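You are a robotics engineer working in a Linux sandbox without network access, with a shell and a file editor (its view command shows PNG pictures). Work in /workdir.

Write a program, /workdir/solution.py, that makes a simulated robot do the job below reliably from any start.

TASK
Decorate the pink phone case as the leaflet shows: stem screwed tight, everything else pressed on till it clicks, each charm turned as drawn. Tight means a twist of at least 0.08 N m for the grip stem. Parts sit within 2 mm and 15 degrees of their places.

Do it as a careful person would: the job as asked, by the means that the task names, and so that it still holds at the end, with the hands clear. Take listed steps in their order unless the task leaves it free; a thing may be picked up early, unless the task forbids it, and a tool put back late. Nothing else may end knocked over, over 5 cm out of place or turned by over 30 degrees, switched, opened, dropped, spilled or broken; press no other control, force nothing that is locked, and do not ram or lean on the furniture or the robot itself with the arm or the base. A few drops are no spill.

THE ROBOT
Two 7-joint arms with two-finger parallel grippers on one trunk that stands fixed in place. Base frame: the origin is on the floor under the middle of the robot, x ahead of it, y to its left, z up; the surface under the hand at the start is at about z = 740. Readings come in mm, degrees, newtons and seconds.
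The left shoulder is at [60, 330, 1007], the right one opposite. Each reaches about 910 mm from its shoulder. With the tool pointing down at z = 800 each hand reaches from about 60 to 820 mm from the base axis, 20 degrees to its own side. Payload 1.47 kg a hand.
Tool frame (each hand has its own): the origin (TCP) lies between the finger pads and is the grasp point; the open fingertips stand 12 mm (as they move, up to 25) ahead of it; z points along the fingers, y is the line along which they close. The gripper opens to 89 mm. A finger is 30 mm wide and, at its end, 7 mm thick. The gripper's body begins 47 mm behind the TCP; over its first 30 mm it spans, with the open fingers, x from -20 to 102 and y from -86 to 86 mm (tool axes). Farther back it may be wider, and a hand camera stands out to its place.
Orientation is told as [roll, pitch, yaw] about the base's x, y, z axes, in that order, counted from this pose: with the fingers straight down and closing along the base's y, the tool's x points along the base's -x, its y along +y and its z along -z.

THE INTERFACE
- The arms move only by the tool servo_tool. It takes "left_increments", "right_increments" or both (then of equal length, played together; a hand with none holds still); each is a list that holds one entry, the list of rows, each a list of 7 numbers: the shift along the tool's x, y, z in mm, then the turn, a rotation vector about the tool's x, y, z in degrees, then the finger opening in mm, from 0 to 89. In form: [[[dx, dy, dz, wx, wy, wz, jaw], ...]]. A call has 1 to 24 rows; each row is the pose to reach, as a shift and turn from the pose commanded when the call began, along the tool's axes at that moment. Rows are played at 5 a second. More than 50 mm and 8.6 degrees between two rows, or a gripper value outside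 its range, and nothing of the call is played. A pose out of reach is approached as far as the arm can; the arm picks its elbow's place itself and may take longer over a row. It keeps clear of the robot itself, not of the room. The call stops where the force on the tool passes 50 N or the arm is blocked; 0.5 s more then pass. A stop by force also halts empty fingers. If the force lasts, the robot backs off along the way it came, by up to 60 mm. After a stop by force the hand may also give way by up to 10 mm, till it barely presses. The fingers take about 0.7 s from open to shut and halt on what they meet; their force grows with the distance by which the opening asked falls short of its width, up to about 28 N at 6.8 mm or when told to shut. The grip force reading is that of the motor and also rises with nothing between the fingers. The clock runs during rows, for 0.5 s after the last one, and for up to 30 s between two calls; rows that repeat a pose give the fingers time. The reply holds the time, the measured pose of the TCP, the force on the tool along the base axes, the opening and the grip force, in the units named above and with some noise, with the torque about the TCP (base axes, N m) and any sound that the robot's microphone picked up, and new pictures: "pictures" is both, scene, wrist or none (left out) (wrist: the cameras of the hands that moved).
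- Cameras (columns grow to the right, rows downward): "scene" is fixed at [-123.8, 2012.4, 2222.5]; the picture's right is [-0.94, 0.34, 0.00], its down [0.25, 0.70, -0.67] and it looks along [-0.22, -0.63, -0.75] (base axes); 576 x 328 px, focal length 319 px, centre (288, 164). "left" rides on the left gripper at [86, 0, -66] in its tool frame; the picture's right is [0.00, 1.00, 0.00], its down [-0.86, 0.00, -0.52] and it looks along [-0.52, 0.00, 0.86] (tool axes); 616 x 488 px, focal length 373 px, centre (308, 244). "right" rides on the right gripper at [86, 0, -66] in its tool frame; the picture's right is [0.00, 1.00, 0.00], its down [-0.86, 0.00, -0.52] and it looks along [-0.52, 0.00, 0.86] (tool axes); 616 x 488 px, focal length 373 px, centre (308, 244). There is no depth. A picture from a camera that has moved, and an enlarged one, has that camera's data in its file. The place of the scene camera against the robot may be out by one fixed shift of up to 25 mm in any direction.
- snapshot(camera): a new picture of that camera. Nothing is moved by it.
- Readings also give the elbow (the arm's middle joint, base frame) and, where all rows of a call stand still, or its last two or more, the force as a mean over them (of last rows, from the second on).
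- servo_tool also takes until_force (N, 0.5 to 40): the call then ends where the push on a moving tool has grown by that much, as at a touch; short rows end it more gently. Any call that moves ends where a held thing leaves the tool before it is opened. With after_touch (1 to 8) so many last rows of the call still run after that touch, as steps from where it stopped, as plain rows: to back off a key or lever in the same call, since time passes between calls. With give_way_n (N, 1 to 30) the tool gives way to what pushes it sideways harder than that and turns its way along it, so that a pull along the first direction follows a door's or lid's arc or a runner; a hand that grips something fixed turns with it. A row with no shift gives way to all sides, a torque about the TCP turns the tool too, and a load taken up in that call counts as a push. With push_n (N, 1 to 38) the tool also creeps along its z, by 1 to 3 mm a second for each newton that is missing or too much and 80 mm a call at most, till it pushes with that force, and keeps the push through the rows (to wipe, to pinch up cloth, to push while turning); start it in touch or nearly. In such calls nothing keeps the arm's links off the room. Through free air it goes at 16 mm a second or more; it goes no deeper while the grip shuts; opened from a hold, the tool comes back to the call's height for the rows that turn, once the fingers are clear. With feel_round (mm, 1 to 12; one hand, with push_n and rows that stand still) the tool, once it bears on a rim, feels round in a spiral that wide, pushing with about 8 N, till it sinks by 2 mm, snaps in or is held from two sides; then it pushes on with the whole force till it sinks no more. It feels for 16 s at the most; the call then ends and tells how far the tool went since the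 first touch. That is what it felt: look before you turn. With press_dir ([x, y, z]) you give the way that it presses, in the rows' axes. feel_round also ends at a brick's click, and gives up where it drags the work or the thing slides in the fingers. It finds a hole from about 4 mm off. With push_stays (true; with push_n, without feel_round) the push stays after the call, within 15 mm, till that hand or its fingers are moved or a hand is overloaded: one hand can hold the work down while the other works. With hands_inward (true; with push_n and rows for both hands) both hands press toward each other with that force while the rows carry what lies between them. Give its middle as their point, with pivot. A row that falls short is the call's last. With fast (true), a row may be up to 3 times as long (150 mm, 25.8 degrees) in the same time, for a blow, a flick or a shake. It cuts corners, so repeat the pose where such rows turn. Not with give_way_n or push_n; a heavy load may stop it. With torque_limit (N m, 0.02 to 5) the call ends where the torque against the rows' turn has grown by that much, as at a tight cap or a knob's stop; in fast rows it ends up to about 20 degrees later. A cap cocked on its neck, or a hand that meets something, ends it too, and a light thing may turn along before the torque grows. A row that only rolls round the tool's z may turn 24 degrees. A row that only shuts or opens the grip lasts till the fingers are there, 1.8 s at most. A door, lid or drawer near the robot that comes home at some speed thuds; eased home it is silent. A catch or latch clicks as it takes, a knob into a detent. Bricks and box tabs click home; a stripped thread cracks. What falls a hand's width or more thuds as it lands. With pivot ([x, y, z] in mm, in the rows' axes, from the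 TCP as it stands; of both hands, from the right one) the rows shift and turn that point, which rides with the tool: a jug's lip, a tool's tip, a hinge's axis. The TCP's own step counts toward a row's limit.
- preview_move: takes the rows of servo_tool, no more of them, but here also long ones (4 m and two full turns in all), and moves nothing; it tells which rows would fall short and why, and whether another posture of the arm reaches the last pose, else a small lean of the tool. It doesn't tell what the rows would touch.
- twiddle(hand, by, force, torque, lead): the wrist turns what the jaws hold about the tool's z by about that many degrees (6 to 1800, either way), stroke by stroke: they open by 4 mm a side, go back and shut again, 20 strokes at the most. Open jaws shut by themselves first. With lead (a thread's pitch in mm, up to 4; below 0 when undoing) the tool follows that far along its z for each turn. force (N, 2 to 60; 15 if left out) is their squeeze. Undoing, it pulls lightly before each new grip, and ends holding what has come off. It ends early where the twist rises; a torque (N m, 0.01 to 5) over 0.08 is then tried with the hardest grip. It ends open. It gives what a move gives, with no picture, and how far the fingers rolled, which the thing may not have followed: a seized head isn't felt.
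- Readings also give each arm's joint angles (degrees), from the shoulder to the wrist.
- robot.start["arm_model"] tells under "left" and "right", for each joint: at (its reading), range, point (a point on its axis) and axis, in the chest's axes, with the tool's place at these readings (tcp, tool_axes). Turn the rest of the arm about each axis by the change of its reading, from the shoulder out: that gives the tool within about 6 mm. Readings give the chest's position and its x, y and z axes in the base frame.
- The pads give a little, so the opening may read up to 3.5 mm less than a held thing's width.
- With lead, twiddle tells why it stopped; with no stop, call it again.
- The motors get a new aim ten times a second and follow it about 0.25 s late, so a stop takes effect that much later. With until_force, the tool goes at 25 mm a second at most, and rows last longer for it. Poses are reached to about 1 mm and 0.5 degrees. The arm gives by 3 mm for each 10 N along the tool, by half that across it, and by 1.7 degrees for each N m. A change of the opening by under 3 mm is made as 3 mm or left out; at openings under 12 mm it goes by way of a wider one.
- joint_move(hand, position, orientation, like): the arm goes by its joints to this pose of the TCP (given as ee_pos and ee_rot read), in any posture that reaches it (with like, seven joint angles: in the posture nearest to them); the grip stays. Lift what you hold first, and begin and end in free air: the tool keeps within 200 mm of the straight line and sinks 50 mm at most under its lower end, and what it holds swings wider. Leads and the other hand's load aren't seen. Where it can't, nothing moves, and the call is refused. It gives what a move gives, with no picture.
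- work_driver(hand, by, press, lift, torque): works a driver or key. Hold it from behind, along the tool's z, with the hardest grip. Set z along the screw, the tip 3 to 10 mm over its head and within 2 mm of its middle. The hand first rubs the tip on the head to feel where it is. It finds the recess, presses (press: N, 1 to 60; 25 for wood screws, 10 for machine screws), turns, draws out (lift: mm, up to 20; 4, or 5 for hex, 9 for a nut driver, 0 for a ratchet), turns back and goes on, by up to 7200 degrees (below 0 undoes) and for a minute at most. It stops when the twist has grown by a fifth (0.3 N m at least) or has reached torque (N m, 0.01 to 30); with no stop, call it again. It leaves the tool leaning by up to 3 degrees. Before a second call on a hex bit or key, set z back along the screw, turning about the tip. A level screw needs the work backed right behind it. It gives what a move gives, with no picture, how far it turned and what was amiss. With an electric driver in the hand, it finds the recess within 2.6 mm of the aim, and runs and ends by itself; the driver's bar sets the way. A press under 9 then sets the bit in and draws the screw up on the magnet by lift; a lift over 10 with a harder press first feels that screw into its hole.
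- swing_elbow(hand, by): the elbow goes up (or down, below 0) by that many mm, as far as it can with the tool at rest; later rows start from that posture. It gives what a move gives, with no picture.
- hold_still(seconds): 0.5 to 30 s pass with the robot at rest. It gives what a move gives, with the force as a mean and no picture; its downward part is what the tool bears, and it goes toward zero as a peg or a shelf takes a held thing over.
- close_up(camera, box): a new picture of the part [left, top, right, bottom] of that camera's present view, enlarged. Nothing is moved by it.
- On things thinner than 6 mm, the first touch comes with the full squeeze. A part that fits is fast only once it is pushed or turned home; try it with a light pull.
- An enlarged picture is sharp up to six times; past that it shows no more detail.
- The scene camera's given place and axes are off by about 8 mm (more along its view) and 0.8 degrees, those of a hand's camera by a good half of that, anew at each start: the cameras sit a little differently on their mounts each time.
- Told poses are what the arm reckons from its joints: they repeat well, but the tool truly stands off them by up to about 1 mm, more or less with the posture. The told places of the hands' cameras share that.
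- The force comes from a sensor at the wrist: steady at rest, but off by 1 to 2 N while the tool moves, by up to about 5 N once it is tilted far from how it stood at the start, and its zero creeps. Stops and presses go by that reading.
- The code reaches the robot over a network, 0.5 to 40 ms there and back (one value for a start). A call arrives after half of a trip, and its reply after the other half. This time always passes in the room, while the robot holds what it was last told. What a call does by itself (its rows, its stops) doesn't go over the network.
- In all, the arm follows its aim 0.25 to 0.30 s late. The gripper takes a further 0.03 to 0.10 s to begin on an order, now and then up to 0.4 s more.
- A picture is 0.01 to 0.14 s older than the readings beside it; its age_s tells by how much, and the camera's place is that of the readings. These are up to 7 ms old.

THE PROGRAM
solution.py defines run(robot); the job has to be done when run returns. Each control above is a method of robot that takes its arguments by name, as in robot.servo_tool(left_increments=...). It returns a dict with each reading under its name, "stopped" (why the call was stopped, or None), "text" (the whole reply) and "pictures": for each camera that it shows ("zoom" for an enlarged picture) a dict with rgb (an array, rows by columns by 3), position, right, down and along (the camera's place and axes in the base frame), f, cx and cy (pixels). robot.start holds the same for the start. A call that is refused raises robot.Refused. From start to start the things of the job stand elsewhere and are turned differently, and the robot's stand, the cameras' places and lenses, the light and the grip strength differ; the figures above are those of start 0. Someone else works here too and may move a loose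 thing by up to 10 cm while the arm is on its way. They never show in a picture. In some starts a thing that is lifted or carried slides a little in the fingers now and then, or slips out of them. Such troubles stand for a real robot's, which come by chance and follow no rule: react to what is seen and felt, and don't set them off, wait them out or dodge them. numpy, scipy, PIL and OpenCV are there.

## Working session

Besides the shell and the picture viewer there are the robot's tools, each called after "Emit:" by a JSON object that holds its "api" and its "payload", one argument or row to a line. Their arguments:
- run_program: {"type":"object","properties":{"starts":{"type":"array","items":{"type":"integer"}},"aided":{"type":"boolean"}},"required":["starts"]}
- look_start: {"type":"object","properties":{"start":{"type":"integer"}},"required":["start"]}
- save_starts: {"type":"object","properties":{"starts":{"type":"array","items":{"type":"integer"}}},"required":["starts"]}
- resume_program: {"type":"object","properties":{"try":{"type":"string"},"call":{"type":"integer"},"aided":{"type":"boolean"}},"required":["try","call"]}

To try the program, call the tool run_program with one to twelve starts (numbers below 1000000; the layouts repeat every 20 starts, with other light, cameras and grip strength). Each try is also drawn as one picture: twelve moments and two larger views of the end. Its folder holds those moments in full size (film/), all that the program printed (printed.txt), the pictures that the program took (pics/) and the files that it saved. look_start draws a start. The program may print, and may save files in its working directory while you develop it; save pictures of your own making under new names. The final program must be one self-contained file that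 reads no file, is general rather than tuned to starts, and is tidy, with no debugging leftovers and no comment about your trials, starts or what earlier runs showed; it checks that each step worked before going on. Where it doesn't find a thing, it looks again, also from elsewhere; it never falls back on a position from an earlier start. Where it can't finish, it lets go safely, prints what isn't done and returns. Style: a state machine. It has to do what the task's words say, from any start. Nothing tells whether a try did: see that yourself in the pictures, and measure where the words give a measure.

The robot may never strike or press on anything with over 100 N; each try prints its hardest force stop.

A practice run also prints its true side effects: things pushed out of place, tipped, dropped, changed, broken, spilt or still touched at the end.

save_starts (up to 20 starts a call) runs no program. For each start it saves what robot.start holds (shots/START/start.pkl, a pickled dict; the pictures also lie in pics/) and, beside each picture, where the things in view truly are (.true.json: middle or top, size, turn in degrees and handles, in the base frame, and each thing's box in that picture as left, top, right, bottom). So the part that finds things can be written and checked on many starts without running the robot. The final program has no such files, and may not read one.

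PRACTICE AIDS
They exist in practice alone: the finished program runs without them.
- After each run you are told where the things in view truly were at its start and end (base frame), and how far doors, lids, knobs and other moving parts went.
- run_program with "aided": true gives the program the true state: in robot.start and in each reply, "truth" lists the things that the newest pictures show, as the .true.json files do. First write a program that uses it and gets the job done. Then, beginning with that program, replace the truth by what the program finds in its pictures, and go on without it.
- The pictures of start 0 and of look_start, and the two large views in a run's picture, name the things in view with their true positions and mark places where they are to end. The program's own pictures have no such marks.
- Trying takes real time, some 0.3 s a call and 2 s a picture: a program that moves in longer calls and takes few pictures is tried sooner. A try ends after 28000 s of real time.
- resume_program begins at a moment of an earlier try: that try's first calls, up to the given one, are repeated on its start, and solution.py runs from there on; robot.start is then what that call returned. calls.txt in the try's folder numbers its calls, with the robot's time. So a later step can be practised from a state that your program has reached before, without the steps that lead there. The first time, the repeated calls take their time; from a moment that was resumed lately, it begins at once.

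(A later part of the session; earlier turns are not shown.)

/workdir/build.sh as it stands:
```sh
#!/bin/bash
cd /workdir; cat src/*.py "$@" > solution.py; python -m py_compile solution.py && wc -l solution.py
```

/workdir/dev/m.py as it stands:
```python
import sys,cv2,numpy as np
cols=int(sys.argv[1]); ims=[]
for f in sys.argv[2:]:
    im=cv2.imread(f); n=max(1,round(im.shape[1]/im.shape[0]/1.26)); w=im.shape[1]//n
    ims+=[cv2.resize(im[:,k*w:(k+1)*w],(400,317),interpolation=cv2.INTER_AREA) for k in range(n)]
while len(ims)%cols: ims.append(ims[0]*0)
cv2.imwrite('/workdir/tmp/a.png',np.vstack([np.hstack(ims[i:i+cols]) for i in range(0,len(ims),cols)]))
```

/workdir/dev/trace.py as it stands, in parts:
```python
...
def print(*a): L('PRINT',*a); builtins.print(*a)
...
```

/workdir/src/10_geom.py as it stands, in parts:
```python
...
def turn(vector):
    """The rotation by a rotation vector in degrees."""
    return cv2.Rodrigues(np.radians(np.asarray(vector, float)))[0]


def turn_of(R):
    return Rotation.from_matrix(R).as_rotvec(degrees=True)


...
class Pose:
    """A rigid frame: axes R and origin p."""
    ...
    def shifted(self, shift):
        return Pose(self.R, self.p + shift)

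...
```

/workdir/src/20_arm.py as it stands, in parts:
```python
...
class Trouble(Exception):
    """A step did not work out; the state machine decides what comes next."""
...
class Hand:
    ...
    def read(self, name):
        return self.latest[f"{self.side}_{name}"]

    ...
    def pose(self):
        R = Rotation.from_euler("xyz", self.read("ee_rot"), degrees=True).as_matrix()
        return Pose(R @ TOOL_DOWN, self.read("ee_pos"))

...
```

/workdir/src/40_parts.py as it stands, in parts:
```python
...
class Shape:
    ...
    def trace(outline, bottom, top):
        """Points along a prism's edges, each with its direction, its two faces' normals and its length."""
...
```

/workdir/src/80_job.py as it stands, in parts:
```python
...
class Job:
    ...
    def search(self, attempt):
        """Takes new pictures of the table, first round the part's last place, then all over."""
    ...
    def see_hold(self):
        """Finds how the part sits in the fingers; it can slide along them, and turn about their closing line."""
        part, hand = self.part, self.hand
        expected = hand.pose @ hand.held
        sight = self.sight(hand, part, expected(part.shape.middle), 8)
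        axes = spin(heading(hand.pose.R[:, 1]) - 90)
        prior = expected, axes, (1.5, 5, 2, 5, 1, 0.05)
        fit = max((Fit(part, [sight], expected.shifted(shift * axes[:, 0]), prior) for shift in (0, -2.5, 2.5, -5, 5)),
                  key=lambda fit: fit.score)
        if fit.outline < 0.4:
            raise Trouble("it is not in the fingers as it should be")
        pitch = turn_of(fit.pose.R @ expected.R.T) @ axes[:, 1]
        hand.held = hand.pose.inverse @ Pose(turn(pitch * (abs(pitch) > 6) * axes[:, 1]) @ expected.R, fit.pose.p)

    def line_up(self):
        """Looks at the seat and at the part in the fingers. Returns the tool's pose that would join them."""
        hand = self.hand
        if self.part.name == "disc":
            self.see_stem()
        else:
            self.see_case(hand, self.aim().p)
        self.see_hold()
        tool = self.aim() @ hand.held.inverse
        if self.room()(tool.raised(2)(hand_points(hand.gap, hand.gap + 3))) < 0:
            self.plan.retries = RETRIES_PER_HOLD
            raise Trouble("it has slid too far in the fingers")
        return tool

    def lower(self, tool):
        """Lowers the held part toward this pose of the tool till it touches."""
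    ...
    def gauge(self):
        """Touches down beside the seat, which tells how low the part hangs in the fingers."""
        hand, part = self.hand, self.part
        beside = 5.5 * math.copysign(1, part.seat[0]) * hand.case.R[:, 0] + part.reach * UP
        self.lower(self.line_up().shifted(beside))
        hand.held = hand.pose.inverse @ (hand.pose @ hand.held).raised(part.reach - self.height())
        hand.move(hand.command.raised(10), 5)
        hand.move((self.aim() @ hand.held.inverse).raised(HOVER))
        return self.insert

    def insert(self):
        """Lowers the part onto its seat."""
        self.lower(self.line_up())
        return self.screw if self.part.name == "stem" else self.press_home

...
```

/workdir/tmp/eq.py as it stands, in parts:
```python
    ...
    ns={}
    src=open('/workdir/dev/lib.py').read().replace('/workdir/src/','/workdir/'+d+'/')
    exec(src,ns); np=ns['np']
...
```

View /workdir/tmp/a.png

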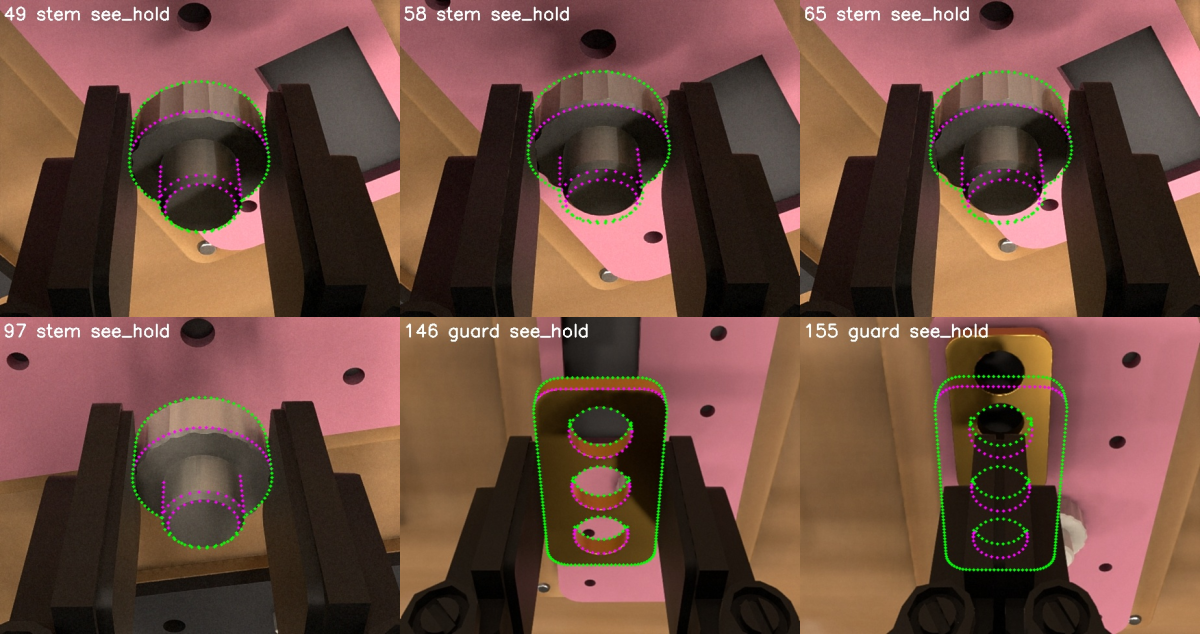

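```bash
cd /workdir && grep -h -o "the hardest at [0-9]* N" runs/0[3-5]*/trace.txt | sort | uniq -c; grep -l "passed its limit" runs/0[3-5]*/trace.txt; cat tmp/gs.py; python - <<'EOF'
import glob,re,numpy as np
rows=[]
for f in sorted(glob.glob('/workdir/runs/0[45]*/trace.txt')):
    st=None
    for l in open(f):
        m=re.search(r'== (\w+) (\w+)',l)
        if m: st,part=m.groups()
        m=re.search(r'fit see_hold .* tilt (\S+) yaw \S+ score (\S+) out (\S+) amiss (\S+) err \[(.*)\] T(\d+)',l)
        if m:
            e=[float(x) for x in m[5].split()]
            rows.append((f.split('/')[-2],l.split()[0],st,part,float(m[1]),float(m[2]),float(m[3]),float(m[4]),e,int(m[6])))
print(len(rows))
for r in rows:
    if abs(r[8][2])>1.6 or r[6]<0.6: print(*r)
EOF
```

```text
    607 the hardest at 50 N
runs/049_start207/trace.txt
runs/052_start222/trace.txt
exec(open('/workdir/dev/lib.py').read())
import collections
R=collections.defaultdict(list)
for f in sorted(glob.glob('runs/0[2-9]*/trace.txt')):
    if f<'runs/028': continue
    ls=open(f).read().split('\n')
    for i,l in enumerate(ls):
        m=re.search(r'plan \w+ \((gaug|set_|hand),(\S+?),(\S+?),(\S+?)\) w (\S+)',l)
        if not m or '== pick' not in ls[i+1]: continue
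        part=ls[i+1].split()[-1]; src=None; last=None; res=None
        for x in ls[i+2:i+90]:
            if 'fit see_source' in x and src is None: src=x
            if 'PRINT' in x: res=x.split(': ',1)[1][:28]; break
            if '== find' in x or '== release' in x: res='ok'; break
        if not src or 'T' not in src.split()[-1] or 'DROPPED' in (res or '') or 'INJECT' in (res or ''): continue
        T=int(src.split('T')[-1]); res={'the fingers did not close on':'NOCLOSE'}.get(res,res)
        if res and res.startswith('stopped'): res='left'
        cls='0' if T<12 else '30' if T<60 else '90' if T<140 else '180'
        R[(part,cls,m[1])].append((res,int(m[3]),int(m[4])))
for k in sorted(R,key=lambda k:(k[1],k[2],k[0])):
    c=collections.Counter(r for r,_,_ in R[k]); print(k,dict(c), ' '.join('%s%d/%d'%('+' if r=='ok' else 'X',p,s) for r,p,s in R[k]) if k[1]=='30' and k[2]=='gaug' and len(c)>1 else '')
961
042_start96 362.3 gauge star 1.2 54.0 0.84 0.01 [-1.2, 0.2, -1.7] 1
042_start99 314.2 gauge star 1.6 35.0 0.73 0.07 [0.2, 0.6, -2.0] 0
045_start100 254.8 gauge round 2.2 -3.0 0.75 0.16 [0.6, 1.6, -2.0] 0
045_start101 440.7 gauge square 0.6 4.0 0.82 0.19 [0.9, 1.3, -2.0] 0
045_start103 374.9 gauge heart 1.7 23.0 0.84 0.04 [1.1, 2.9, -2.0] 0
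045_start104 231.1 gauge round 3.2 6.0 0.91 0.0 [-0.5, -1.7, -1.9] 0
045_start105 266.2 gauge star 1.1 55.0 0.84 0.01 [-1.2, -0.7, -1.8] 1
045_start106 241.1 gauge round 2.9 30.0 0.83 0.0 [-1.1, -1.4, -1.7] 1
045_start107 498.7 gauge diamond 0.5 -6.0 0.74 0.26 [1.3, -0.7, -1.7] 1
045_start109 533.5 gauge diamond 0.4 33.0 0.92 0.02 [-0.5, 0.1, -1.9] 0
046_start117 424.5 gauge star 2.9 26.0 0.63 0.06 [0.1, 0.8, -1.8] 0
046_start117 892.6 gauge diamond 1.4 35.0 0.89 0.01 [0.6, -0.5, -2.3] 0
046_start117 982.7 gauge disc 1.4 87.0 0.85 0.09 [-0.5, 1.7, -1.9] 0
046_start99 604.5 gauge star 1.8 36.0 0.71 0.05 [-0.3, 3.0, -3.4] 0
047_start110 567.5 gauge round 3.8 28.0 0.94 0.01 [-1.0, -1.3, -2.8] 2
047_start110 750.5 gauge square 0.8 -0.0 0.79 0.22 [0.1, 1.3, -2.0] 0
047_start110 923.8 gauge hexagon 1.9 18.0 0.77 0.05 [0.8, 0.2, -1.9] 0
047_start118 210.1 gauge guard 0.6 147.0 0.79 0.01 [-1.2, -0.4, -1.9] 0
047_start118 322.5 gauge round 3.3 28.0 0.78 0.01 [-0.4, -0.3, -2.4] 0
047_start118 593.3 gauge square 1.0 -5.0 0.68 0.24 [-0.8, 0.4, -1.8] 1
047_start118 677.5 gauge triangle 2.7 23.0 0.72 0.07 [-1.2, 0.1, -1.9] 0
047_start118 729.8 insert square 1.4 27.0 0.73 0.0 [-0.6, -7.6, -5.0] 3
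047_start118 760.0 gauge square 17.1 25.0 0.72 0.01 [-0.3, -5.6, -8.7] 22
047_start118 766.5 insert square 2.3 21.0 0.56 0.01 [-0.3, -9.4, -5.2] 0
047_start118 796.7 gauge square 17.2 18.0 0.66 0.08 [-0.3, -7.0, -9.1] 21
047_start118 803.3 insert square 4.2 17.0 0.72 0.02 [-0.4, -8.9, -5.9] 1
047_start118 888.5 gauge square 0.1 33.0 0.86 0.0 [0.4, -1.3, -2.1] 1
047_start118 896.2 insert square 7.8 4.0 0.57 0.01 [-0.5, 4.4, 4.3] 1
047_start118 943.2 gauge square 4.4 -16.0 0.66 0.3 [-0.3, 1.0, -2.7] 6
047_start118 953.5 insert square 7.1 -37.0 0.63 0.29 [-0.4, -6.2, 4.6] 6
047_start118 1031.8 gauge square 1.9 -16.0 0.64 0.31 [-0.3, 0.3, -2.8] 2
047_start118 1042.3 insert square 8.7 -38.0 0.62 0.32 [-0.8, -5.7, 4.4] 3
047_start118 1236.9 gauge square 3.0 29.0 0.74 0.01 [-0.1, 0.7, -2.1] 10
047_start118 1246.4 insert square 10.5 -3.0 0.62 0.02 [-0.6, -5.6, 4.0] 10
048_start114 1196.2 gauge triangle 1.8 12.0 0.67 0.11 [0.2, 0.4, -2.1] 0
048_start119 743.1 gauge star 0.9 24.0 0.74 0.16 [-0.2, 0.9, -1.8] 1
048_start119 902.6 gauge heart 2.2 4.0 0.66 0.07 [-0.7, 5.4, -3.4] 1
048_start124 446.9 gauge guard 0.6 136.0 0.86 0.01 [-1.1, -0.6, -1.7] 0
049_start201 724.3 gauge disc 1.6 57.0 0.78 0.02 [-0.7, -0.3, -1.9] 0
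049_start202 553.1 insert hexagon 2.9 -12.0 0.58 0.22 [-0.1, -1.3, -0.1] 1
049_start205 612.3 insert square 2.5 -20.0 0.58 0.23 [-0.6, -0.5, 1.2] 0
049_start206 230.9 gauge round 3.3 29.0 0.85 0.02 [-0.7, -0.8, -1.7] 0
049_start206 664.5 gauge hexagon 2.1 19.0 0.72 0.06 [0.3, -0.0, -1.7] 1
049_start207 764.7 gauge square 0.6 -2.0 0.72 0.23 [-1.0, 1.0, -1.8] 0
052_start221 424.1 gauge square 1.0 4.0 0.69 0.16 [0.0, 1.7, -1.9] 1
052_start222 406.1 gauge star 0.8 21.0 0.7 0.16 [-0.4, -0.1, -1.8] 1
052_start223 73.3 gauge stem 6.5 2.0 0.57 0.07 [-0.3, 1.0, -0.0] 0
052_start223 536.1 gauge square 0.9 21.0 0.8 0.07 [0.3, 1.2, -1.8] 1
052_start224 575.0 gauge hexagon 5.0 -17.0 0.74 0.15 [1.4, 1.0, 2.0] 1
052_start225 74.6 insert stem 1.5 37.0 0.76 0.03 [-0.1, -0.0, 3.0] 1
052_start225 440.6 gauge triangle 0.6 15.0 0.72 0.11 [-0.6, 0.5, -1.8] 0
052_start225 590.3 gauge disc 3.4 41.0 0.67 0.03 [-0.7, 2.0, -2.5] 0
052_start226 241.4 gauge round 3.1 -15.0 0.76 0.11 [0.1, 1.3, -2.0] 0
052_start227 67.1 gauge stem 1.1 -10.0 0.69 0.08 [0.6, -0.5, 1.7] 0
052_start227 282.9 insert star 1.8 12.0 0.59 0.11 [0.5, -0.4, 0.2] 1
052_start228 201.0 gauge guard 1.2 148.0 0.81 0.01 [-2.4, -0.7, -1.9] 0
052_start228 383.6 gauge square 0.7 -3.0 0.77 0.2 [-0.5, 0.5, -2.0] 0
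052_start228 429.9 gauge triangle 1.0 17.0 0.65 0.08 [-0.4, -0.3, -1.9] 1
052_start228 573.1 gauge disc 1.3 87.0 0.8 0.02 [-0.1, -0.8, -2.0] 1
052_start229 73.0 insert stem 4.7 -80.0 0.36 0.23 [-1.6, 0.4, 2.8] 0
052_start229 79.9 gauge stem 4.3 -78.0 0.38 0.23 [-1.5, 0.5, 3.8] 0
052_start229 86.9 gauge stem 5.3 -80.0 0.37 0.24 [-1.3, 0.8, 3.1] 0
052_start229 270.2 insert guard 3.2 -556.0 0.21 0.51 [0.1, 0.3, 28.4] 0
052_start229 336.3 gauge round 3.2 19.0 0.91 0.0 [0.1, -0.7, -1.8] 0
052_start229 650.2 gauge diamond 2.2 6.0 0.78 0.22 [1.9, -1.3, -1.9] 4
052_start230 279.2 gauge star 2.5 34.0 0.7 0.03 [-0.2, 1.2, -2.2] 0
052_start230 642.0 gauge disc 3.7 62.0 0.78 0.03 [1.1, -0.6, -1.7] 0
```

```bash
cd /workdir && cat > tmp/ed.py <<'EOF'
def edit(name, *pairs):
    p='/workdir/src/'+name+'.py'; s=open(p).read()
    for a,b in pairs:
        assert s.count(a)==1,(name,a,s.count(a))
        s=s.replace(a,b)
    open(p,'w').write(s)
EOF
python - <<'EOF'
exec(open('/workdir/tmp/ed.py').read())
edit('80_job',
('''        """Finds how the part sits in the fingers; it can slide along them, and turn about their closing line."""
''','''        """Finds how the part has slid along the fingers or turned about their closing line. Tells whether it could."""
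'''),
('''        if fit.outline < 0.4:
            raise Trouble("it is not in the fingers as it should be")
        pitch = turn_of(fit.pose.R @ expected.R.T) @ axes[:, 1]
        hand.held = hand.pose.inverse @ Pose(turn(pitch * (abs(pitch) > 6) * axes[:, 1]) @ expected.R, fit.pose.p)

    def line_up(self):
        """Looks at the seat and at the part in the fingers. Returns the tool's pose that would join them."""
''','''        if fit.outline < 0.4:
            return False
        pitch = turn_of(fit.pose.R @ expected.R.T) @ axes[:, 1]
        hand.held = hand.pose.inverse @ Pose(turn(pitch * (abs(pitch) > 6) * axes[:, 1]) @ expected.R, fit.pose.p)
        return True

    def line_up(self, exactly):
        """Looks at the seat and at the part in the fingers. Returns the tool's pose that would join them."""
'''),
('''        self.see_hold()
        tool =''','''        if not self.see_hold() and (exactly or not hand.holding):
            raise Trouble("it is not in the fingers as it should be")
        tool ='''),
('self.lower(self.line_up().shifted(beside))','self.lower(self.line_up(exactly=False).shifted(beside))'),
('        self.lower(self.line_up())\n','        self.lower(self.line_up(exactly=True))\n'),
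)
EOF
./build.sh dev/trace.py; awk 'length>120{print FILENAME":"FNR":"length": "$0}' src/*.py
```

```text
1851 solution.py
```

Emit:
{"api": "run_program", "payload": {
  "starts": [229,232,233,234,235,236,237,238,239,240,241,242],
  "aided": true
}}

```text
start 229: the program ran to its end; ended at 628 s after 398 calls; force stops 0; side effects: none; picture: runs/053_start229/film.png
truly, at the start (base frame, mm): star charm middle [599.0, 120.0, 754.0], turned -70.0 degrees; round charm middle [648.0, 120.0, 754.0], turned -90.0 degrees; triangle charm middle [624.0, -220.0, 758.0], turned -13.0 degrees; square charm middle [537.0, 182.0, 758.0], turned -149.0 degrees; heart charm middle [573.0, -230.0, 754.0], turned -50.0 degrees; diamond charm middle [648.0, -180.0, 754.0], turned -120.0 degrees; hexagon charm middle [651.0, 160.0, 758.0], turned -18.0 degrees; camera guard middle [538.0, 271.0, 744.0], turned -126.0 degrees; grip stem middle [548.0, -180.0, 759.0], turned -90.0 degrees; grip disc middle [646.0, -316.0, 745.0], turned -9.0 degrees; pentagon charm middle [599.0, -180.0, 754.0], turned -65.0 degrees; oval charm middle [573.0, 170.0, 754.0], turned -65.0 degrees; charm case middle [588.0, -30.0, 762.0], turned -90.0 degrees
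truly, at the end (base frame, mm): round charm middle [622.0, -52.0, 771.0], turned -106.0 degrees; triangle charm middle [554.0, -4.0, 771.0], turned 30.0 degrees; square charm middle [555.0, -56.0, 771.0], turned -90.0 degrees; heart charm middle [537.0, -31.0, 771.0], turned -90.0 degrees; diamond charm middle [519.0, -6.0, 771.0], turned -91.0 degrees; hexagon charm middle [519.0, -56.0, 771.0], turned -30.0 degrees; camera guard middle [635.0, -12.0, 770.0], turned -90.0 degrees; grip stem middle [584.0, -31.0, 776.0], turned 104.0 degrees; grip disc middle [584.0, -31.0, 787.0], turned 21.0 degrees; purple lead middle [488.0, 465.0, 742.0]; oval charm middle [573.0, 170.0, 754.0], turned -65.0 degrees; pentagon charm middle [599.0, -180.0, 754.0], turned -65.0 degrees
The case is decorated.

start 232: the program ran to its end; ended at 612 s after 392 calls; force stops 0; side effects: none; picture: runs/053_start232/film.png
truly, at the start (base frame, mm): star charm middle [549.0, 120.0, 754.0], turned -70.0 degrees; round charm middle [598.0, 120.0, 754.0], turned -90.0 degrees; triangle charm middle [575.0, -231.0, 754.0], turned -115.0 degrees; square charm middle [498.0, 120.0, 754.0], turned -60.0 degrees; heart charm middle [529.0, -241.0, 758.0], turned -96.0 degrees; diamond charm middle [598.0, -180.0, 754.0], turned -120.0 degrees; hexagon charm middle [573.0, 170.0, 754.0], turned -75.0 degrees; camera guard middle [648.0, 64.0, 744.0], turned 137.0 degrees; grip stem middle [498.0, -180.0, 759.0], turned -90.0 degrees; grip disc middle [408.0, 91.0, 745.0], turned -177.0 degrees; pentagon charm middle [549.0, -180.0, 754.0], turned -65.0 degrees; oval charm middle [523.0, 170.0, 754.0], turned -65.0 degrees; charm case middle [538.0, -30.0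, 762.0], turned -90.0 degrees
truly, at the end (base frame, mm): star charm middle [604.0, -50.0, 771.0], turned -89.0 degrees; round charm middle [571.0, -50.0, 771.0], turned -105.0 degrees; triangle charm middle [507.0, -5.0, 771.0], turned -90.0 degrees; square charm middle [504.0, -55.0, 771.0], turned -89.0 degrees; heart charm middle [486.0, -30.0, 771.0], turned -90.0 degrees; diamond charm middle [468.0, -5.0, 771.0], turned -91.0 degrees; hexagon charm middle [468.0, -55.0, 771.0], turned -90.0 degrees; camera guard middle [584.0, -10.0, 770.0], turned 90.0 degrees; grip stem middle [533.0, -30.0, 776.0], turned 103.0 degrees; grip disc middle [533.0, -30.0, 787.0], turned 164.0 degrees; purple lead middle [438.0, 465.0, 742.0]; pentagon charm middle [549.0, -180.0, 754.0], turned -65.0 degrees; pocket power bank middle [673.0, 495.0, 771.0], turned -90.0 degrees; pocket power bank middle [673.0, 550.0, 771.0], turned -90.0 degrees
The case is decorated.

start 233: the program ran to its end; ended at 628 s after 393 calls; force stops 0; side effects: none; picture: runs/053_start233/film.png
truly, at the start (base frame, mm): star charm middle [499.0, 120.0, 754.0], turned -70.0 degrees; round charm middle [548.0, 120.0, 754.0], turned -90.0 degrees; triangle charm middle [525.0, -231.0, 754.0], turned -115.0 degrees; square charm middle [448.0, 120.0, 754.0], turned -60.0 degrees; heart charm middle [491.0, -223.0, 758.0], turned 15.0 degrees; diamond charm middle [548.0, -180.0, 754.0], turned -120.0 degrees; hexagon charm middle [523.0, 170.0, 754.0], turned -75.0 degrees; camera guard middle [324.0, 14.0, 744.0], turned 106.0 degrees; grip stem middle [448.0, -180.0, 759.0], turned -90.0 degrees; grip disc middle [411.0, -266.0, 745.0], turned -118.0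 degrees; pentagon charm middle [499.0, -180.0, 754.0], turned -65.0 degrees; oval charm middle [473.0, 170.0, 754.0], turned -65.0 degrees; charm case middle [488.0, -30.0, 762.0], turned -90.0 degrees; leaflet middle [766.0, 98.0, 873.0], turned -71.0 degrees
truly, at the end (base frame, mm): star charm middle [554.0, -51.0, 771.0], turned -89.0 degrees; round charm middle [521.0, -51.0, 771.0], turned -106.0 degrees; triangle charm middle [457.0, -5.0, 771.0], turned -89.0 degrees; square charm middle [454.0, -55.0, 771.0], turned -90.0 degrees; heart charm middle [436.0, -30.0, 771.0], turned -90.0 degrees; diamond charm middle [418.0, -5.0, 771.0], turned -91.0 degrees; hexagon charm middle [418.0, -55.0, 771.0], turned -90.0 degrees; camera guard middle [534.0, -11.0, 770.0], turned 90.0 degrees; grip stem middle [483.0, -30.0, 776.0], turned 109.0 degrees; grip disc middle [483.0, -30.0, 787.0], turned -93.0 degrees; purple lead middle [388.0, 465.0, 742.0]; small purple plug middle [507.0, 441.0, 744.0], turned -90.0 degrees; large purple plug middle [508.0, 489.0, 744.0], turned -90.0 degrees; pentagon charm middle [499.0, -180.0, 754.0], turned -65.0 degrees; pocket power bank middle [623.0, 495.0, 771.0], turned -90.0 degrees; pocket power bank middle [623.0, 550.0, 771.0], turned -90.0 degrees
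The case is decorated.

start 234: the program ran to its end; ended at 594 s after 382 calls; force stops 0; side effects: none; picture: runs/053_start234/film.png
truly, at the start (base frame, mm): star charm middle [543.0, 216.0, 758.0], turned 118.0 degrees; round charm middle [607.0, 210.0, 758.0], turned -56.0 degrees; triangle charm middle [567.0, -127.0, 758.0], turned 123.0 degrees; square charm middle [498.0, 220.0, 754.0], turned -60.0 degrees; heart charm middle [523.0, -130.0, 754.0], turned -50.0 degrees; diamond charm middle [598.0, -80.0, 754.0], turned -120.0 degrees; hexagon charm middle [573.0, 270.0, 754.0], turned -75.0 degrees; camera guard middle [340.0, 173.0, 744.0], turned -168.0 degrees; grip stem middle [498.0, -80.0, 759.0], turned -90.0 degrees; grip disc middle [435.0, -161.0, 745.0], turned 8.0 degrees; pentagon charm middle [549.0, -80.0, 754.0], turned -65.0 degrees; oval charm middle [523.0, 270.0, 754.0], turned -65.0 degrees; charm case middle [538.0, 70.0, 762.0], turned -90.0 degrees; purple lead middle [438.0, 565.0, 742.0]
truly, at the end (base frame, mm): round charm middle [572.0, 49.0, 771.0], turned -72.0 degrees; triangle charm middle [503.0, 92.0, 771.0], turned 151.0 degrees; square charm middle [505.0, 45.0, 771.0], turned -90.0 degrees; heart charm middle [486.0, 70.0, 771.0], turned -90.0 degrees; diamond charm middle [468.0, 95.0, 771.0], turned -91.0 degrees; hexagon charm middle [469.0, 45.0, 771.0], turned -90.0 degrees; camera guard middle [584.0, 89.0, 770.0], turned -90.0 degrees; grip stem middle [533.0, 70.0, 776.0], turned 104.0 degrees; grip disc middle [533.0, 70.0, 787.0], turned 24.0 degrees
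The case is decorated.

start 235: the program ran to its end; ended at 627 s after 388 calls; force stops 0; side effects: none; picture: runs/053_start235/film.png
truly, at the start (base frame, mm): star charm middle [489.0, 157.0, 758.0], turned -91.0 degrees; round charm middle [598.0, 120.0, 754.0], turned -90.0 degrees; triangle charm middle [572.0, -228.0, 758.0], turned -157.0 degrees; square charm middle [498.0, 120.0, 754.0], turned -60.0 degrees; heart charm middle [523.0, -230.0, 754.0], turned -50.0 degrees; diamond charm middle [598.0, -180.0, 754.0], turned -120.0 degrees; hexagon charm middle [573.0, 170.0, 754.0], turned -75.0 degrees; camera guard middle [664.0, -102.0, 744.0], turned 7.0 degrees; grip stem middle [498.0, -180.0, 759.0], turned -90.0 degrees; grip disc middle [443.0, 58.0, 745.0], turned -98.0 degrees; pentagon charm middle [549.0, -180.0, 754.0], turned -65.0 degrees; oval charm middle [523.0, 170.0, 754.0], turned -65.0 degrees; charm case middle [538.0, -30.0, 762.0], turned -90.0 degrees
truly, at the end (base frame, mm): star charm middle [603.0, -50.0, 771.0], turned 54.0 degrees; round charm middle [571.0, -51.0, 771.0], turned -105.0 degrees; triangle charm middle [507.0, -5.0, 771.0], turned -90.0 degrees; square charm middle [504.0, -55.0, 771.0], turned -90.0 degrees; heart charm middle [486.0, -30.0, 771.0], turned -90.0 degrees; hexagon charm middle [468.0, -55.0, 771.0], turned -90.0 degrees; camera guard middle [584.0, -11.0, 770.0], turned 90.0 degrees; grip stem middle [533.0, -30.0, 776.0], turned 103.0 degrees; grip disc middle [533.0, -30.0, 787.0], turned -113.0 degrees; pentagon charm middle [549.0, -180.0, 754.0], turned -65.0 degrees; pocket power bank middle [673.0, 495.0, 771.0], turned -90.0 degrees; pocket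 power bank middle [673.0, 550.0, 771.0], turned -90.0 degrees
The case is decorated.

start 236: the program ran to its end; ended at 600 s after 385 calls; force stops 0; side effects: none; picture: runs/053_start236/film.png
truly, at the start (base frame, mm): star charm middle [599.0, 170.0, 754.0], turned -70.0 degrees; round charm middle [648.0, 170.0, 754.0], turned -90.0 degrees; triangle charm middle [625.0, -181.0, 754.0], turned -115.0 degrees; square charm middle [658.0, 233.0, 758.0], turned 164.0 degrees; heart charm middle [550.0, -190.0, 758.0], turned -117.0 degrees; diamond charm middle [648.0, -130.0, 754.0], turned -120.0 degrees; hexagon charm middle [623.0, 220.0, 754.0], turned -75.0 degrees; camera guard middle [442.0, 114.0, 744.0], turned 165.0 degrees; grip stem middle [548.0, -130.0, 759.0], turned -90.0 degrees; grip disc middle [536.0, -59.0, 745.0], turned 94.0 degrees; pentagon charm middle [599.0, -130.0, 754.0], turned -65.0 degrees; charm case middle [588.0, 20.0, 762.0], turned -90.0 degrees; oval charm middle [573.0, 220.0, 754.0], turned -65.0 degrees
truly, at the end (base frame, mm): star charm middle [654.0, -1.0, 771.0], turned -90.0 degrees; round charm middle [621.0, -2.0, 771.0], turned -105.0 degrees; triangle charm middle [557.0, 44.0, 771.0], turned -90.0 degrees; square charm middle [554.0, -6.0, 771.0], turned 90.0 degrees; heart charm middle [536.0, 19.0, 771.0], turned -89.0 degrees; diamond charm middle [518.0, 44.0, 771.0], turned -90.0 degrees; hexagon charm middle [518.0, -6.0, 771.0], turned -90.0 degrees; camera guard middle [634.0, 38.0, 770.0], turned 90.0 degrees; grip stem middle [583.0, 19.0, 776.0], turned 103.0 degrees; grip disc middle [583.0, 19.0, 787.0], turned 96.0 degrees; purple lead middle [488.0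, 515.0, 742.0]
The case is decorated.

start 237: the program ran to its end; ended at 594 s after 380 calls; force stops 0; side effects: none; picture: runs/053_start237/film.png
truly, at the start (base frame, mm): star charm middle [549.0, 120.0, 754.0], turned -70.0 degrees; round charm middle [598.0, 120.0, 754.0], turned -90.0 degrees; triangle charm middle [600.0, -218.0, 758.0], turned -94.0 degrees; square charm middle [505.0, 128.0, 758.0], turned 148.0 degrees; heart charm middle [523.0, -230.0, 754.0], turned -50.0 degrees; diamond charm middle [598.0, -180.0, 754.0], turned -120.0 degrees; hexagon charm middle [573.0, 170.0, 754.0], turned -75.0 degrees; camera guard middle [525.0, 250.0, 744.0], turned -71.0 degrees; grip stem middle [498.0, -180.0, 759.0], turned -90.0 degrees; grip disc middle [414.0, -46.0, 745.0], turned -103.0 degrees; pentagon charm middle [549.0, -180.0, 754.0], turned -65.0 degrees; oval charm middle [523.0, 170.0, 754.0], turned -65.0 degrees; charm case middle [538.0, -30.0, 762.0], turned -90.0 degrees
truly, at the end (base frame, mm): star charm middle [604.0, -52.0, 771.0], turned -162.0 degrees; round charm middle [571.0, -51.0, 771.0], turned -105.0 degrees; triangle charm middle [507.0, -5.0, 771.0], turned -90.0 degrees; square charm middle [504.0, -55.0, 771.0], turned 90.0 degrees; heart charm middle [486.0, -30.0, 771.0], turned -90.0 degrees; diamond charm middle [468.0, -5.0, 771.0], turned -91.0 degrees; hexagon charm middle [468.0, -55.0, 771.0], turned -90.0 degrees; camera guard middle [584.0, -11.0, 770.0], turned -90.0 degrees; grip stem middle [533.0, -30.0, 776.0], turned 102.0 degrees; grip disc middle [533.0, -30.0, 787.0], turned -110.0 degrees; pentagon charm middle [549.0, -180.0, 754.0], turned -65.0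 degrees; pocket power bank middle [673.0, 495.0, 771.0], turned -90.0 degrees; pocket power bank middle [673.0, 550.0, 771.0], turned -90.0 degrees
The case is decorated.

start 238: the program ran to its end; ended at 710 s after 425 calls; force stops 0; side effects: none; picture: runs/053_start238/film.png
truly, at the start (base frame, mm): star charm middle [649.0, 120.0, 754.0], turned -70.0 degrees; round charm middle [700.0, 131.0, 758.0], turned -114.0 degrees; triangle charm middle [654.0, -220.0, 758.0], turned -176.0 degrees; square charm middle [607.0, 136.0, 758.0], turned 1.0 degrees; heart charm middle [607.0, -239.0, 758.0], turned 139.0 degrees; diamond charm middle [698.0, -180.0, 754.0], turned -120.0 degrees; hexagon charm middle [673.0, 170.0, 754.0], turned -75.0 degrees; camera guard middle [461.0, -15.0, 744.0], turned -80.0 degrees; grip stem middle [598.0, -180.0, 759.0], turned -90.0 degrees; grip disc middle [835.0, -184.0, 745.0], turned -162.0 degrees; pentagon charm middle [649.0, -180.0, 754.0], turned -65.0 degrees; oval charm middle [623.0, 170.0, 754.0], turned -65.0 degrees; charm case middle [638.0, -30.0, 762.0], turned -90.0 degrees
truly, at the end (base frame, mm): star charm middle [704.0, -50.0, 771.0], turned -90.0 degrees; round charm middle [671.0, -51.0, 771.0], turned -131.0 degrees; triangle charm middle [603.0, -7.0, 771.0], turned 149.0 degrees; square charm middle [604.0, -55.0, 771.0], turned 0.0 degrees; heart charm middle [586.0, -30.0, 771.0], turned -91.0 degrees; diamond charm middle [568.0, -5.0, 771.0], turned -91.0 degrees; hexagon charm middle [568.0, -55.0, 771.0], turned -90.0 degrees; camera guard middle [684.0, -11.0, 770.0], turned -90.0 degrees; grip stem middle [633.0, -30.0, 776.0], turned 103.0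 degrees; grip disc middle [633.0, -30.0, 787.0], turned -145.0 degrees
The case is decorated.

start 239: the program ran to its end; ended at 624 s after 376 calls; force stops 0; side effects: none; picture: runs/053_start239/film.png
truly, at the start (base frame, mm): star charm middle [583.0, 230.0, 758.0], turned 11.0 degrees; round charm middle [698.0, 220.0, 754.0], turned -90.0 degrees; triangle charm middle [675.0, -131.0, 754.0], turned -115.0 degrees; square charm middle [645.0, 229.0, 758.0], turned 27.0 degrees; heart charm middle [614.0, -123.0, 758.0], turned -108.0 degrees; diamond charm middle [709.0, -120.0, 758.0], turned -20.0 degrees; hexagon charm middle [704.0, 260.0, 758.0], turned -108.0 degrees; camera guard middle [474.0, 240.0, 744.0], turned 66.0 degrees; grip stem middle [598.0, -80.0, 759.0], turned -90.0 degrees; grip disc middle [758.0, -8.0, 745.0], turned 175.0 degrees; pentagon charm middle [649.0, -80.0, 754.0], turned -65.0 degrees; charm case middle [638.0, 70.0, 762.0], turned -90.0 degrees; oval charm middle [623.0, 270.0, 754.0], turned -65.0 degrees
truly, at the end (base frame, mm): star charm middle [704.0, 50.0, 771.0], turned -18.0 degrees; round charm middle [671.0, 49.0, 771.0], turned -106.0 degrees; triangle charm middle [607.0, 95.0, 771.0], turned -90.0 degrees; square charm middle [604.0, 45.0, 771.0], turned 0.0 degrees; heart charm middle [586.0, 70.0, 771.0], turned -90.0 degrees; diamond charm middle [568.0, 95.0, 771.0], turned 89.0 degrees; hexagon charm middle [568.0, 45.0, 771.0], turned -149.0 degrees; camera guard middle [684.0, 89.0, 770.0], turned 90.0 degrees; grip disc middle [633.0, 70.0, 787.0], turned 174.0 degrees; purple lead middle [538.0, 565.0, 742.0]; oval charm middle [623.0, 270.0, 754.0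], turned -65.0 degrees
The case is decorated.

start 240: the program ran to its end; ended at 618 s after 398 calls; force stops 0; side effects: none; picture: runs/053_start240/film.png
truly, at the start (base frame, mm): star charm middle [499.0, 120.0, 754.0], turned -70.0 degrees; round charm middle [548.0, 120.0, 754.0], turned -90.0 degrees; triangle charm middle [525.0, -231.0, 754.0], turned -115.0 degrees; square charm middle [448.0, 120.0, 754.0], turned -60.0 degrees; heart charm middle [460.0, -225.0, 758.0], turned -121.0 degrees; diamond charm middle [548.0, -180.0, 754.0], turned -120.0 degrees; hexagon charm middle [553.0, 157.0, 758.0], turned -30.0 degrees; camera guard middle [676.0, 164.0, 744.0], turned -61.0 degrees; grip stem middle [448.0, -180.0, 759.0], turned -90.0 degrees; grip disc middle [419.0, -109.0, 745.0], turned -169.0 degrees; pentagon charm middle [499.0, -180.0, 754.0], turned -65.0 degrees; charm case middle [488.0, -30.0, 762.0], turned -90.0 degrees; oval charm middle [473.0, 170.0, 754.0], turned -65.0 degrees
truly, at the end (base frame, mm): round charm middle [521.0, -52.0, 771.0], turned -106.0 degrees; triangle charm middle [457.0, -6.0, 771.0], turned -89.0 degrees; square charm middle [454.0, -56.0, 771.0], turned -90.0 degrees; heart charm middle [436.0, -31.0, 771.0], turned -90.0 degrees; hexagon charm middle [418.0, -56.0, 771.0], turned -30.0 degrees; camera guard middle [534.0, -11.0, 770.0], turned -90.0 degrees; grip stem middle [483.0, -31.0, 776.0], turned 105.0 degrees; grip disc middle [483.0, -31.0, 787.0], turned -167.0 degrees; purple lead middle [388.0, 465.0, 742.0]; pocket power bank middle [623.0, 495.0, 771.0], turned -90.0 degrees; pocket power bank middle [623.0, 550.0, 771.0], turned -90.0 degrees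; pocket power bank middle [623.0, 605.0, 771.0], turned -90.0 degrees
hexagon: it is no longer where it was
The case is decorated.

start 241: the program ran to its end; ended at 614 s after 389 calls; force stops 0; side effects: none; picture: runs/053_start241/film.png
truly, at the start (base frame, mm): star charm middle [549.0, 220.0, 754.0], turned -70.0 degrees; round charm middle [609.0, 277.0, 758.0], turned 142.0 degrees; triangle charm middle [575.0, -131.0, 754.0], turned -115.0 degrees; square charm middle [498.0, 220.0, 754.0], turned -60.0 degrees; heart charm middle [523.0, -130.0, 754.0], turned -50.0 degrees; diamond charm middle [612.0, -124.0, 758.0], turned 3.0 degrees; hexagon charm middle [573.0, 270.0, 754.0], turned -75.0 degrees; camera guard middle [436.0, -44.0, 744.0], turned 133.0 degrees; grip stem middle [498.0, -80.0, 759.0], turned -90.0 degrees; grip disc middle [566.0, -198.0, 745.0], turned -154.0 degrees; pentagon charm middle [549.0, -80.0, 754.0], turned -65.0 degrees; oval charm middle [523.0, 270.0, 754.0], turned -65.0 degrees; charm case middle [538.0, 70.0, 762.0], turned -90.0 degrees
truly, at the end (base frame, mm): star charm middle [604.0, 49.0, 771.0], turned -90.0 degrees; round charm middle [571.0, 49.0, 771.0], turned 118.0 degrees; triangle charm middle [507.0, 95.0, 771.0], turned -90.0 degrees; square charm middle [504.0, 45.0, 771.0], turned -89.0 degrees; heart charm middle [486.0, 70.0, 771.0], turned -90.0 degrees; hexagon charm middle [468.0, 45.0, 771.0], turned -89.0 degrees; camera guard middle [584.0, 89.0, 770.0], turned 90.0 degrees; grip stem middle [533.0, 70.0, 776.0], turned 99.0 degrees; grip disc middle [533.0, 70.0, 787.0], turned -128.0 degrees
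The case is decorated.

start 242: the program ran to its end; ended at 607 s after 392 calls; force stops 0; side effects: none; picture: runs/053_start242/film.png
truly, at the start (base frame, mm): star charm middle [499.0, 220.0, 754.0], turned -70.0 degrees; round charm middle [547.0, 280.0, 758.0], turned 122.0 degrees; triangle charm middle [525.0, -131.0, 754.0], turned -115.0 degrees; square charm middle [448.0, 220.0, 754.0], turned -60.0 degrees; heart charm middle [473.0, -132.0, 757.0], turned 25.0 degrees; diamond charm middle [548.0, -80.0, 754.0], turned -120.0 degrees; hexagon charm middle [509.0, 256.0, 758.0], turned 88.0 degrees; camera guard middle [360.0, -24.0, 744.0], turned 128.0 degrees; grip stem middle [448.0, -80.0, 759.0], turned -90.0 degrees; grip disc middle [322.0, 81.0, 745.0], turned 176.0 degrees; pentagon charm middle [499.0, -80.0, 754.0], turned -65.0 degrees; oval charm middle [473.0, 270.0, 754.0], turned -65.0 degrees; charm case middle [488.0, 70.0, 762.0], turned -90.0 degrees; leaflet middle [749.0, -31.0, 873.0], turned -104.0 degrees; small purple plug middle [507.0, 541.0, 744.0], turned -90.0 degrees; purple lead middle [388.0, 565.0, 742.0]
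truly, at the end (base frame, mm): star charm middle [554.0, 50.0, 771.0], turned -18.0 degrees; round charm middle [522.0, 49.0, 771.0], turned 93.0 degrees; triangle charm middle [457.0, 95.0, 771.0], turned -90.0 degrees; square charm middle [455.0, 45.0, 771.0], turned -90.0 degrees; heart charm middle [436.0, 70.0, 771.0], turned -90.0 degrees; diamond charm middle [418.0, 95.0, 771.0], turned -91.0 degrees; hexagon charm middle [419.0, 45.0, 771.0], turned -30.0 degrees; camera guard middle [534.0, 89.0, 770.0], turned 90.0 degrees; grip stem middle [484.0, 70.0, 776.0], turned 108.0 degrees; grip disc middle [484.0, 70.0, 787.0], turned -171.0 degrees; purple lead middle [388.0, 565.0, 742.0]; pocket power bank middle [623.0, 595.0, 771.0], turned -90.0 degrees; charm case middle [488.0, 70.0, 762.0], turned -90.0 degrees
The case is decorated.
```

```bash
cd /workdir && awk '/== find hexagon/{p=1} /== gauge hexagon/{p=0} p' runs/053_start240/trace.txt | grep -v "#" | cut -c1-200; python dev/m.py 3 runs/053_start240/f*hexagon_{inspect,see_source}*
```

```text
 438.8 == find hexagon
 448.1  fit inspect [553.49 156.74 756.12] tilt 0.9 yaw 29.9 score 110 out 0.92 amiss 0.01 err [ 0.5 -0.2  0.1] T0
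 448.1 == decide hexagon
 448.1  plan left (gaug,90,0,-0) w 15.9 pick [448. 229.   1.] put [451. 257.   1.] cpu 0.0
 448.1 == pick hexagon
 452.5  fit see_source [553.53 156.85 756.12] tilt 0.0 yaw -150.3 score -100 out 0.11 amiss 0.57 err [38.5  5.9  0.1] T0
 452.5 PRINT hexagon: it is no longer where it was
 452.5 == recover hexagon
 462.5 == find hexagon
 479.9  fit inspect [515.44 151.3  755.46] tilt 1.9 yaw 29.8 score 94 out 0.87 amiss 0.00 err [ 0.5  0.3 -0.6] T0
 479.9 == decide hexagon
 479.9  plan left (gaug,90,0,-0) w 15.9 pick [414. 231.   1.] put [451. 257.   1.] cpu 0.0
 479.9 == pick hexagon
 487.3  fit see_source [515.23 151.12 755.46] tilt 0.3 yaw -150.2 score 49 out 0.92 amiss 0.00 err [ 0.2  0.1 -0.6] T0
 493.5 == carry hexagon
```

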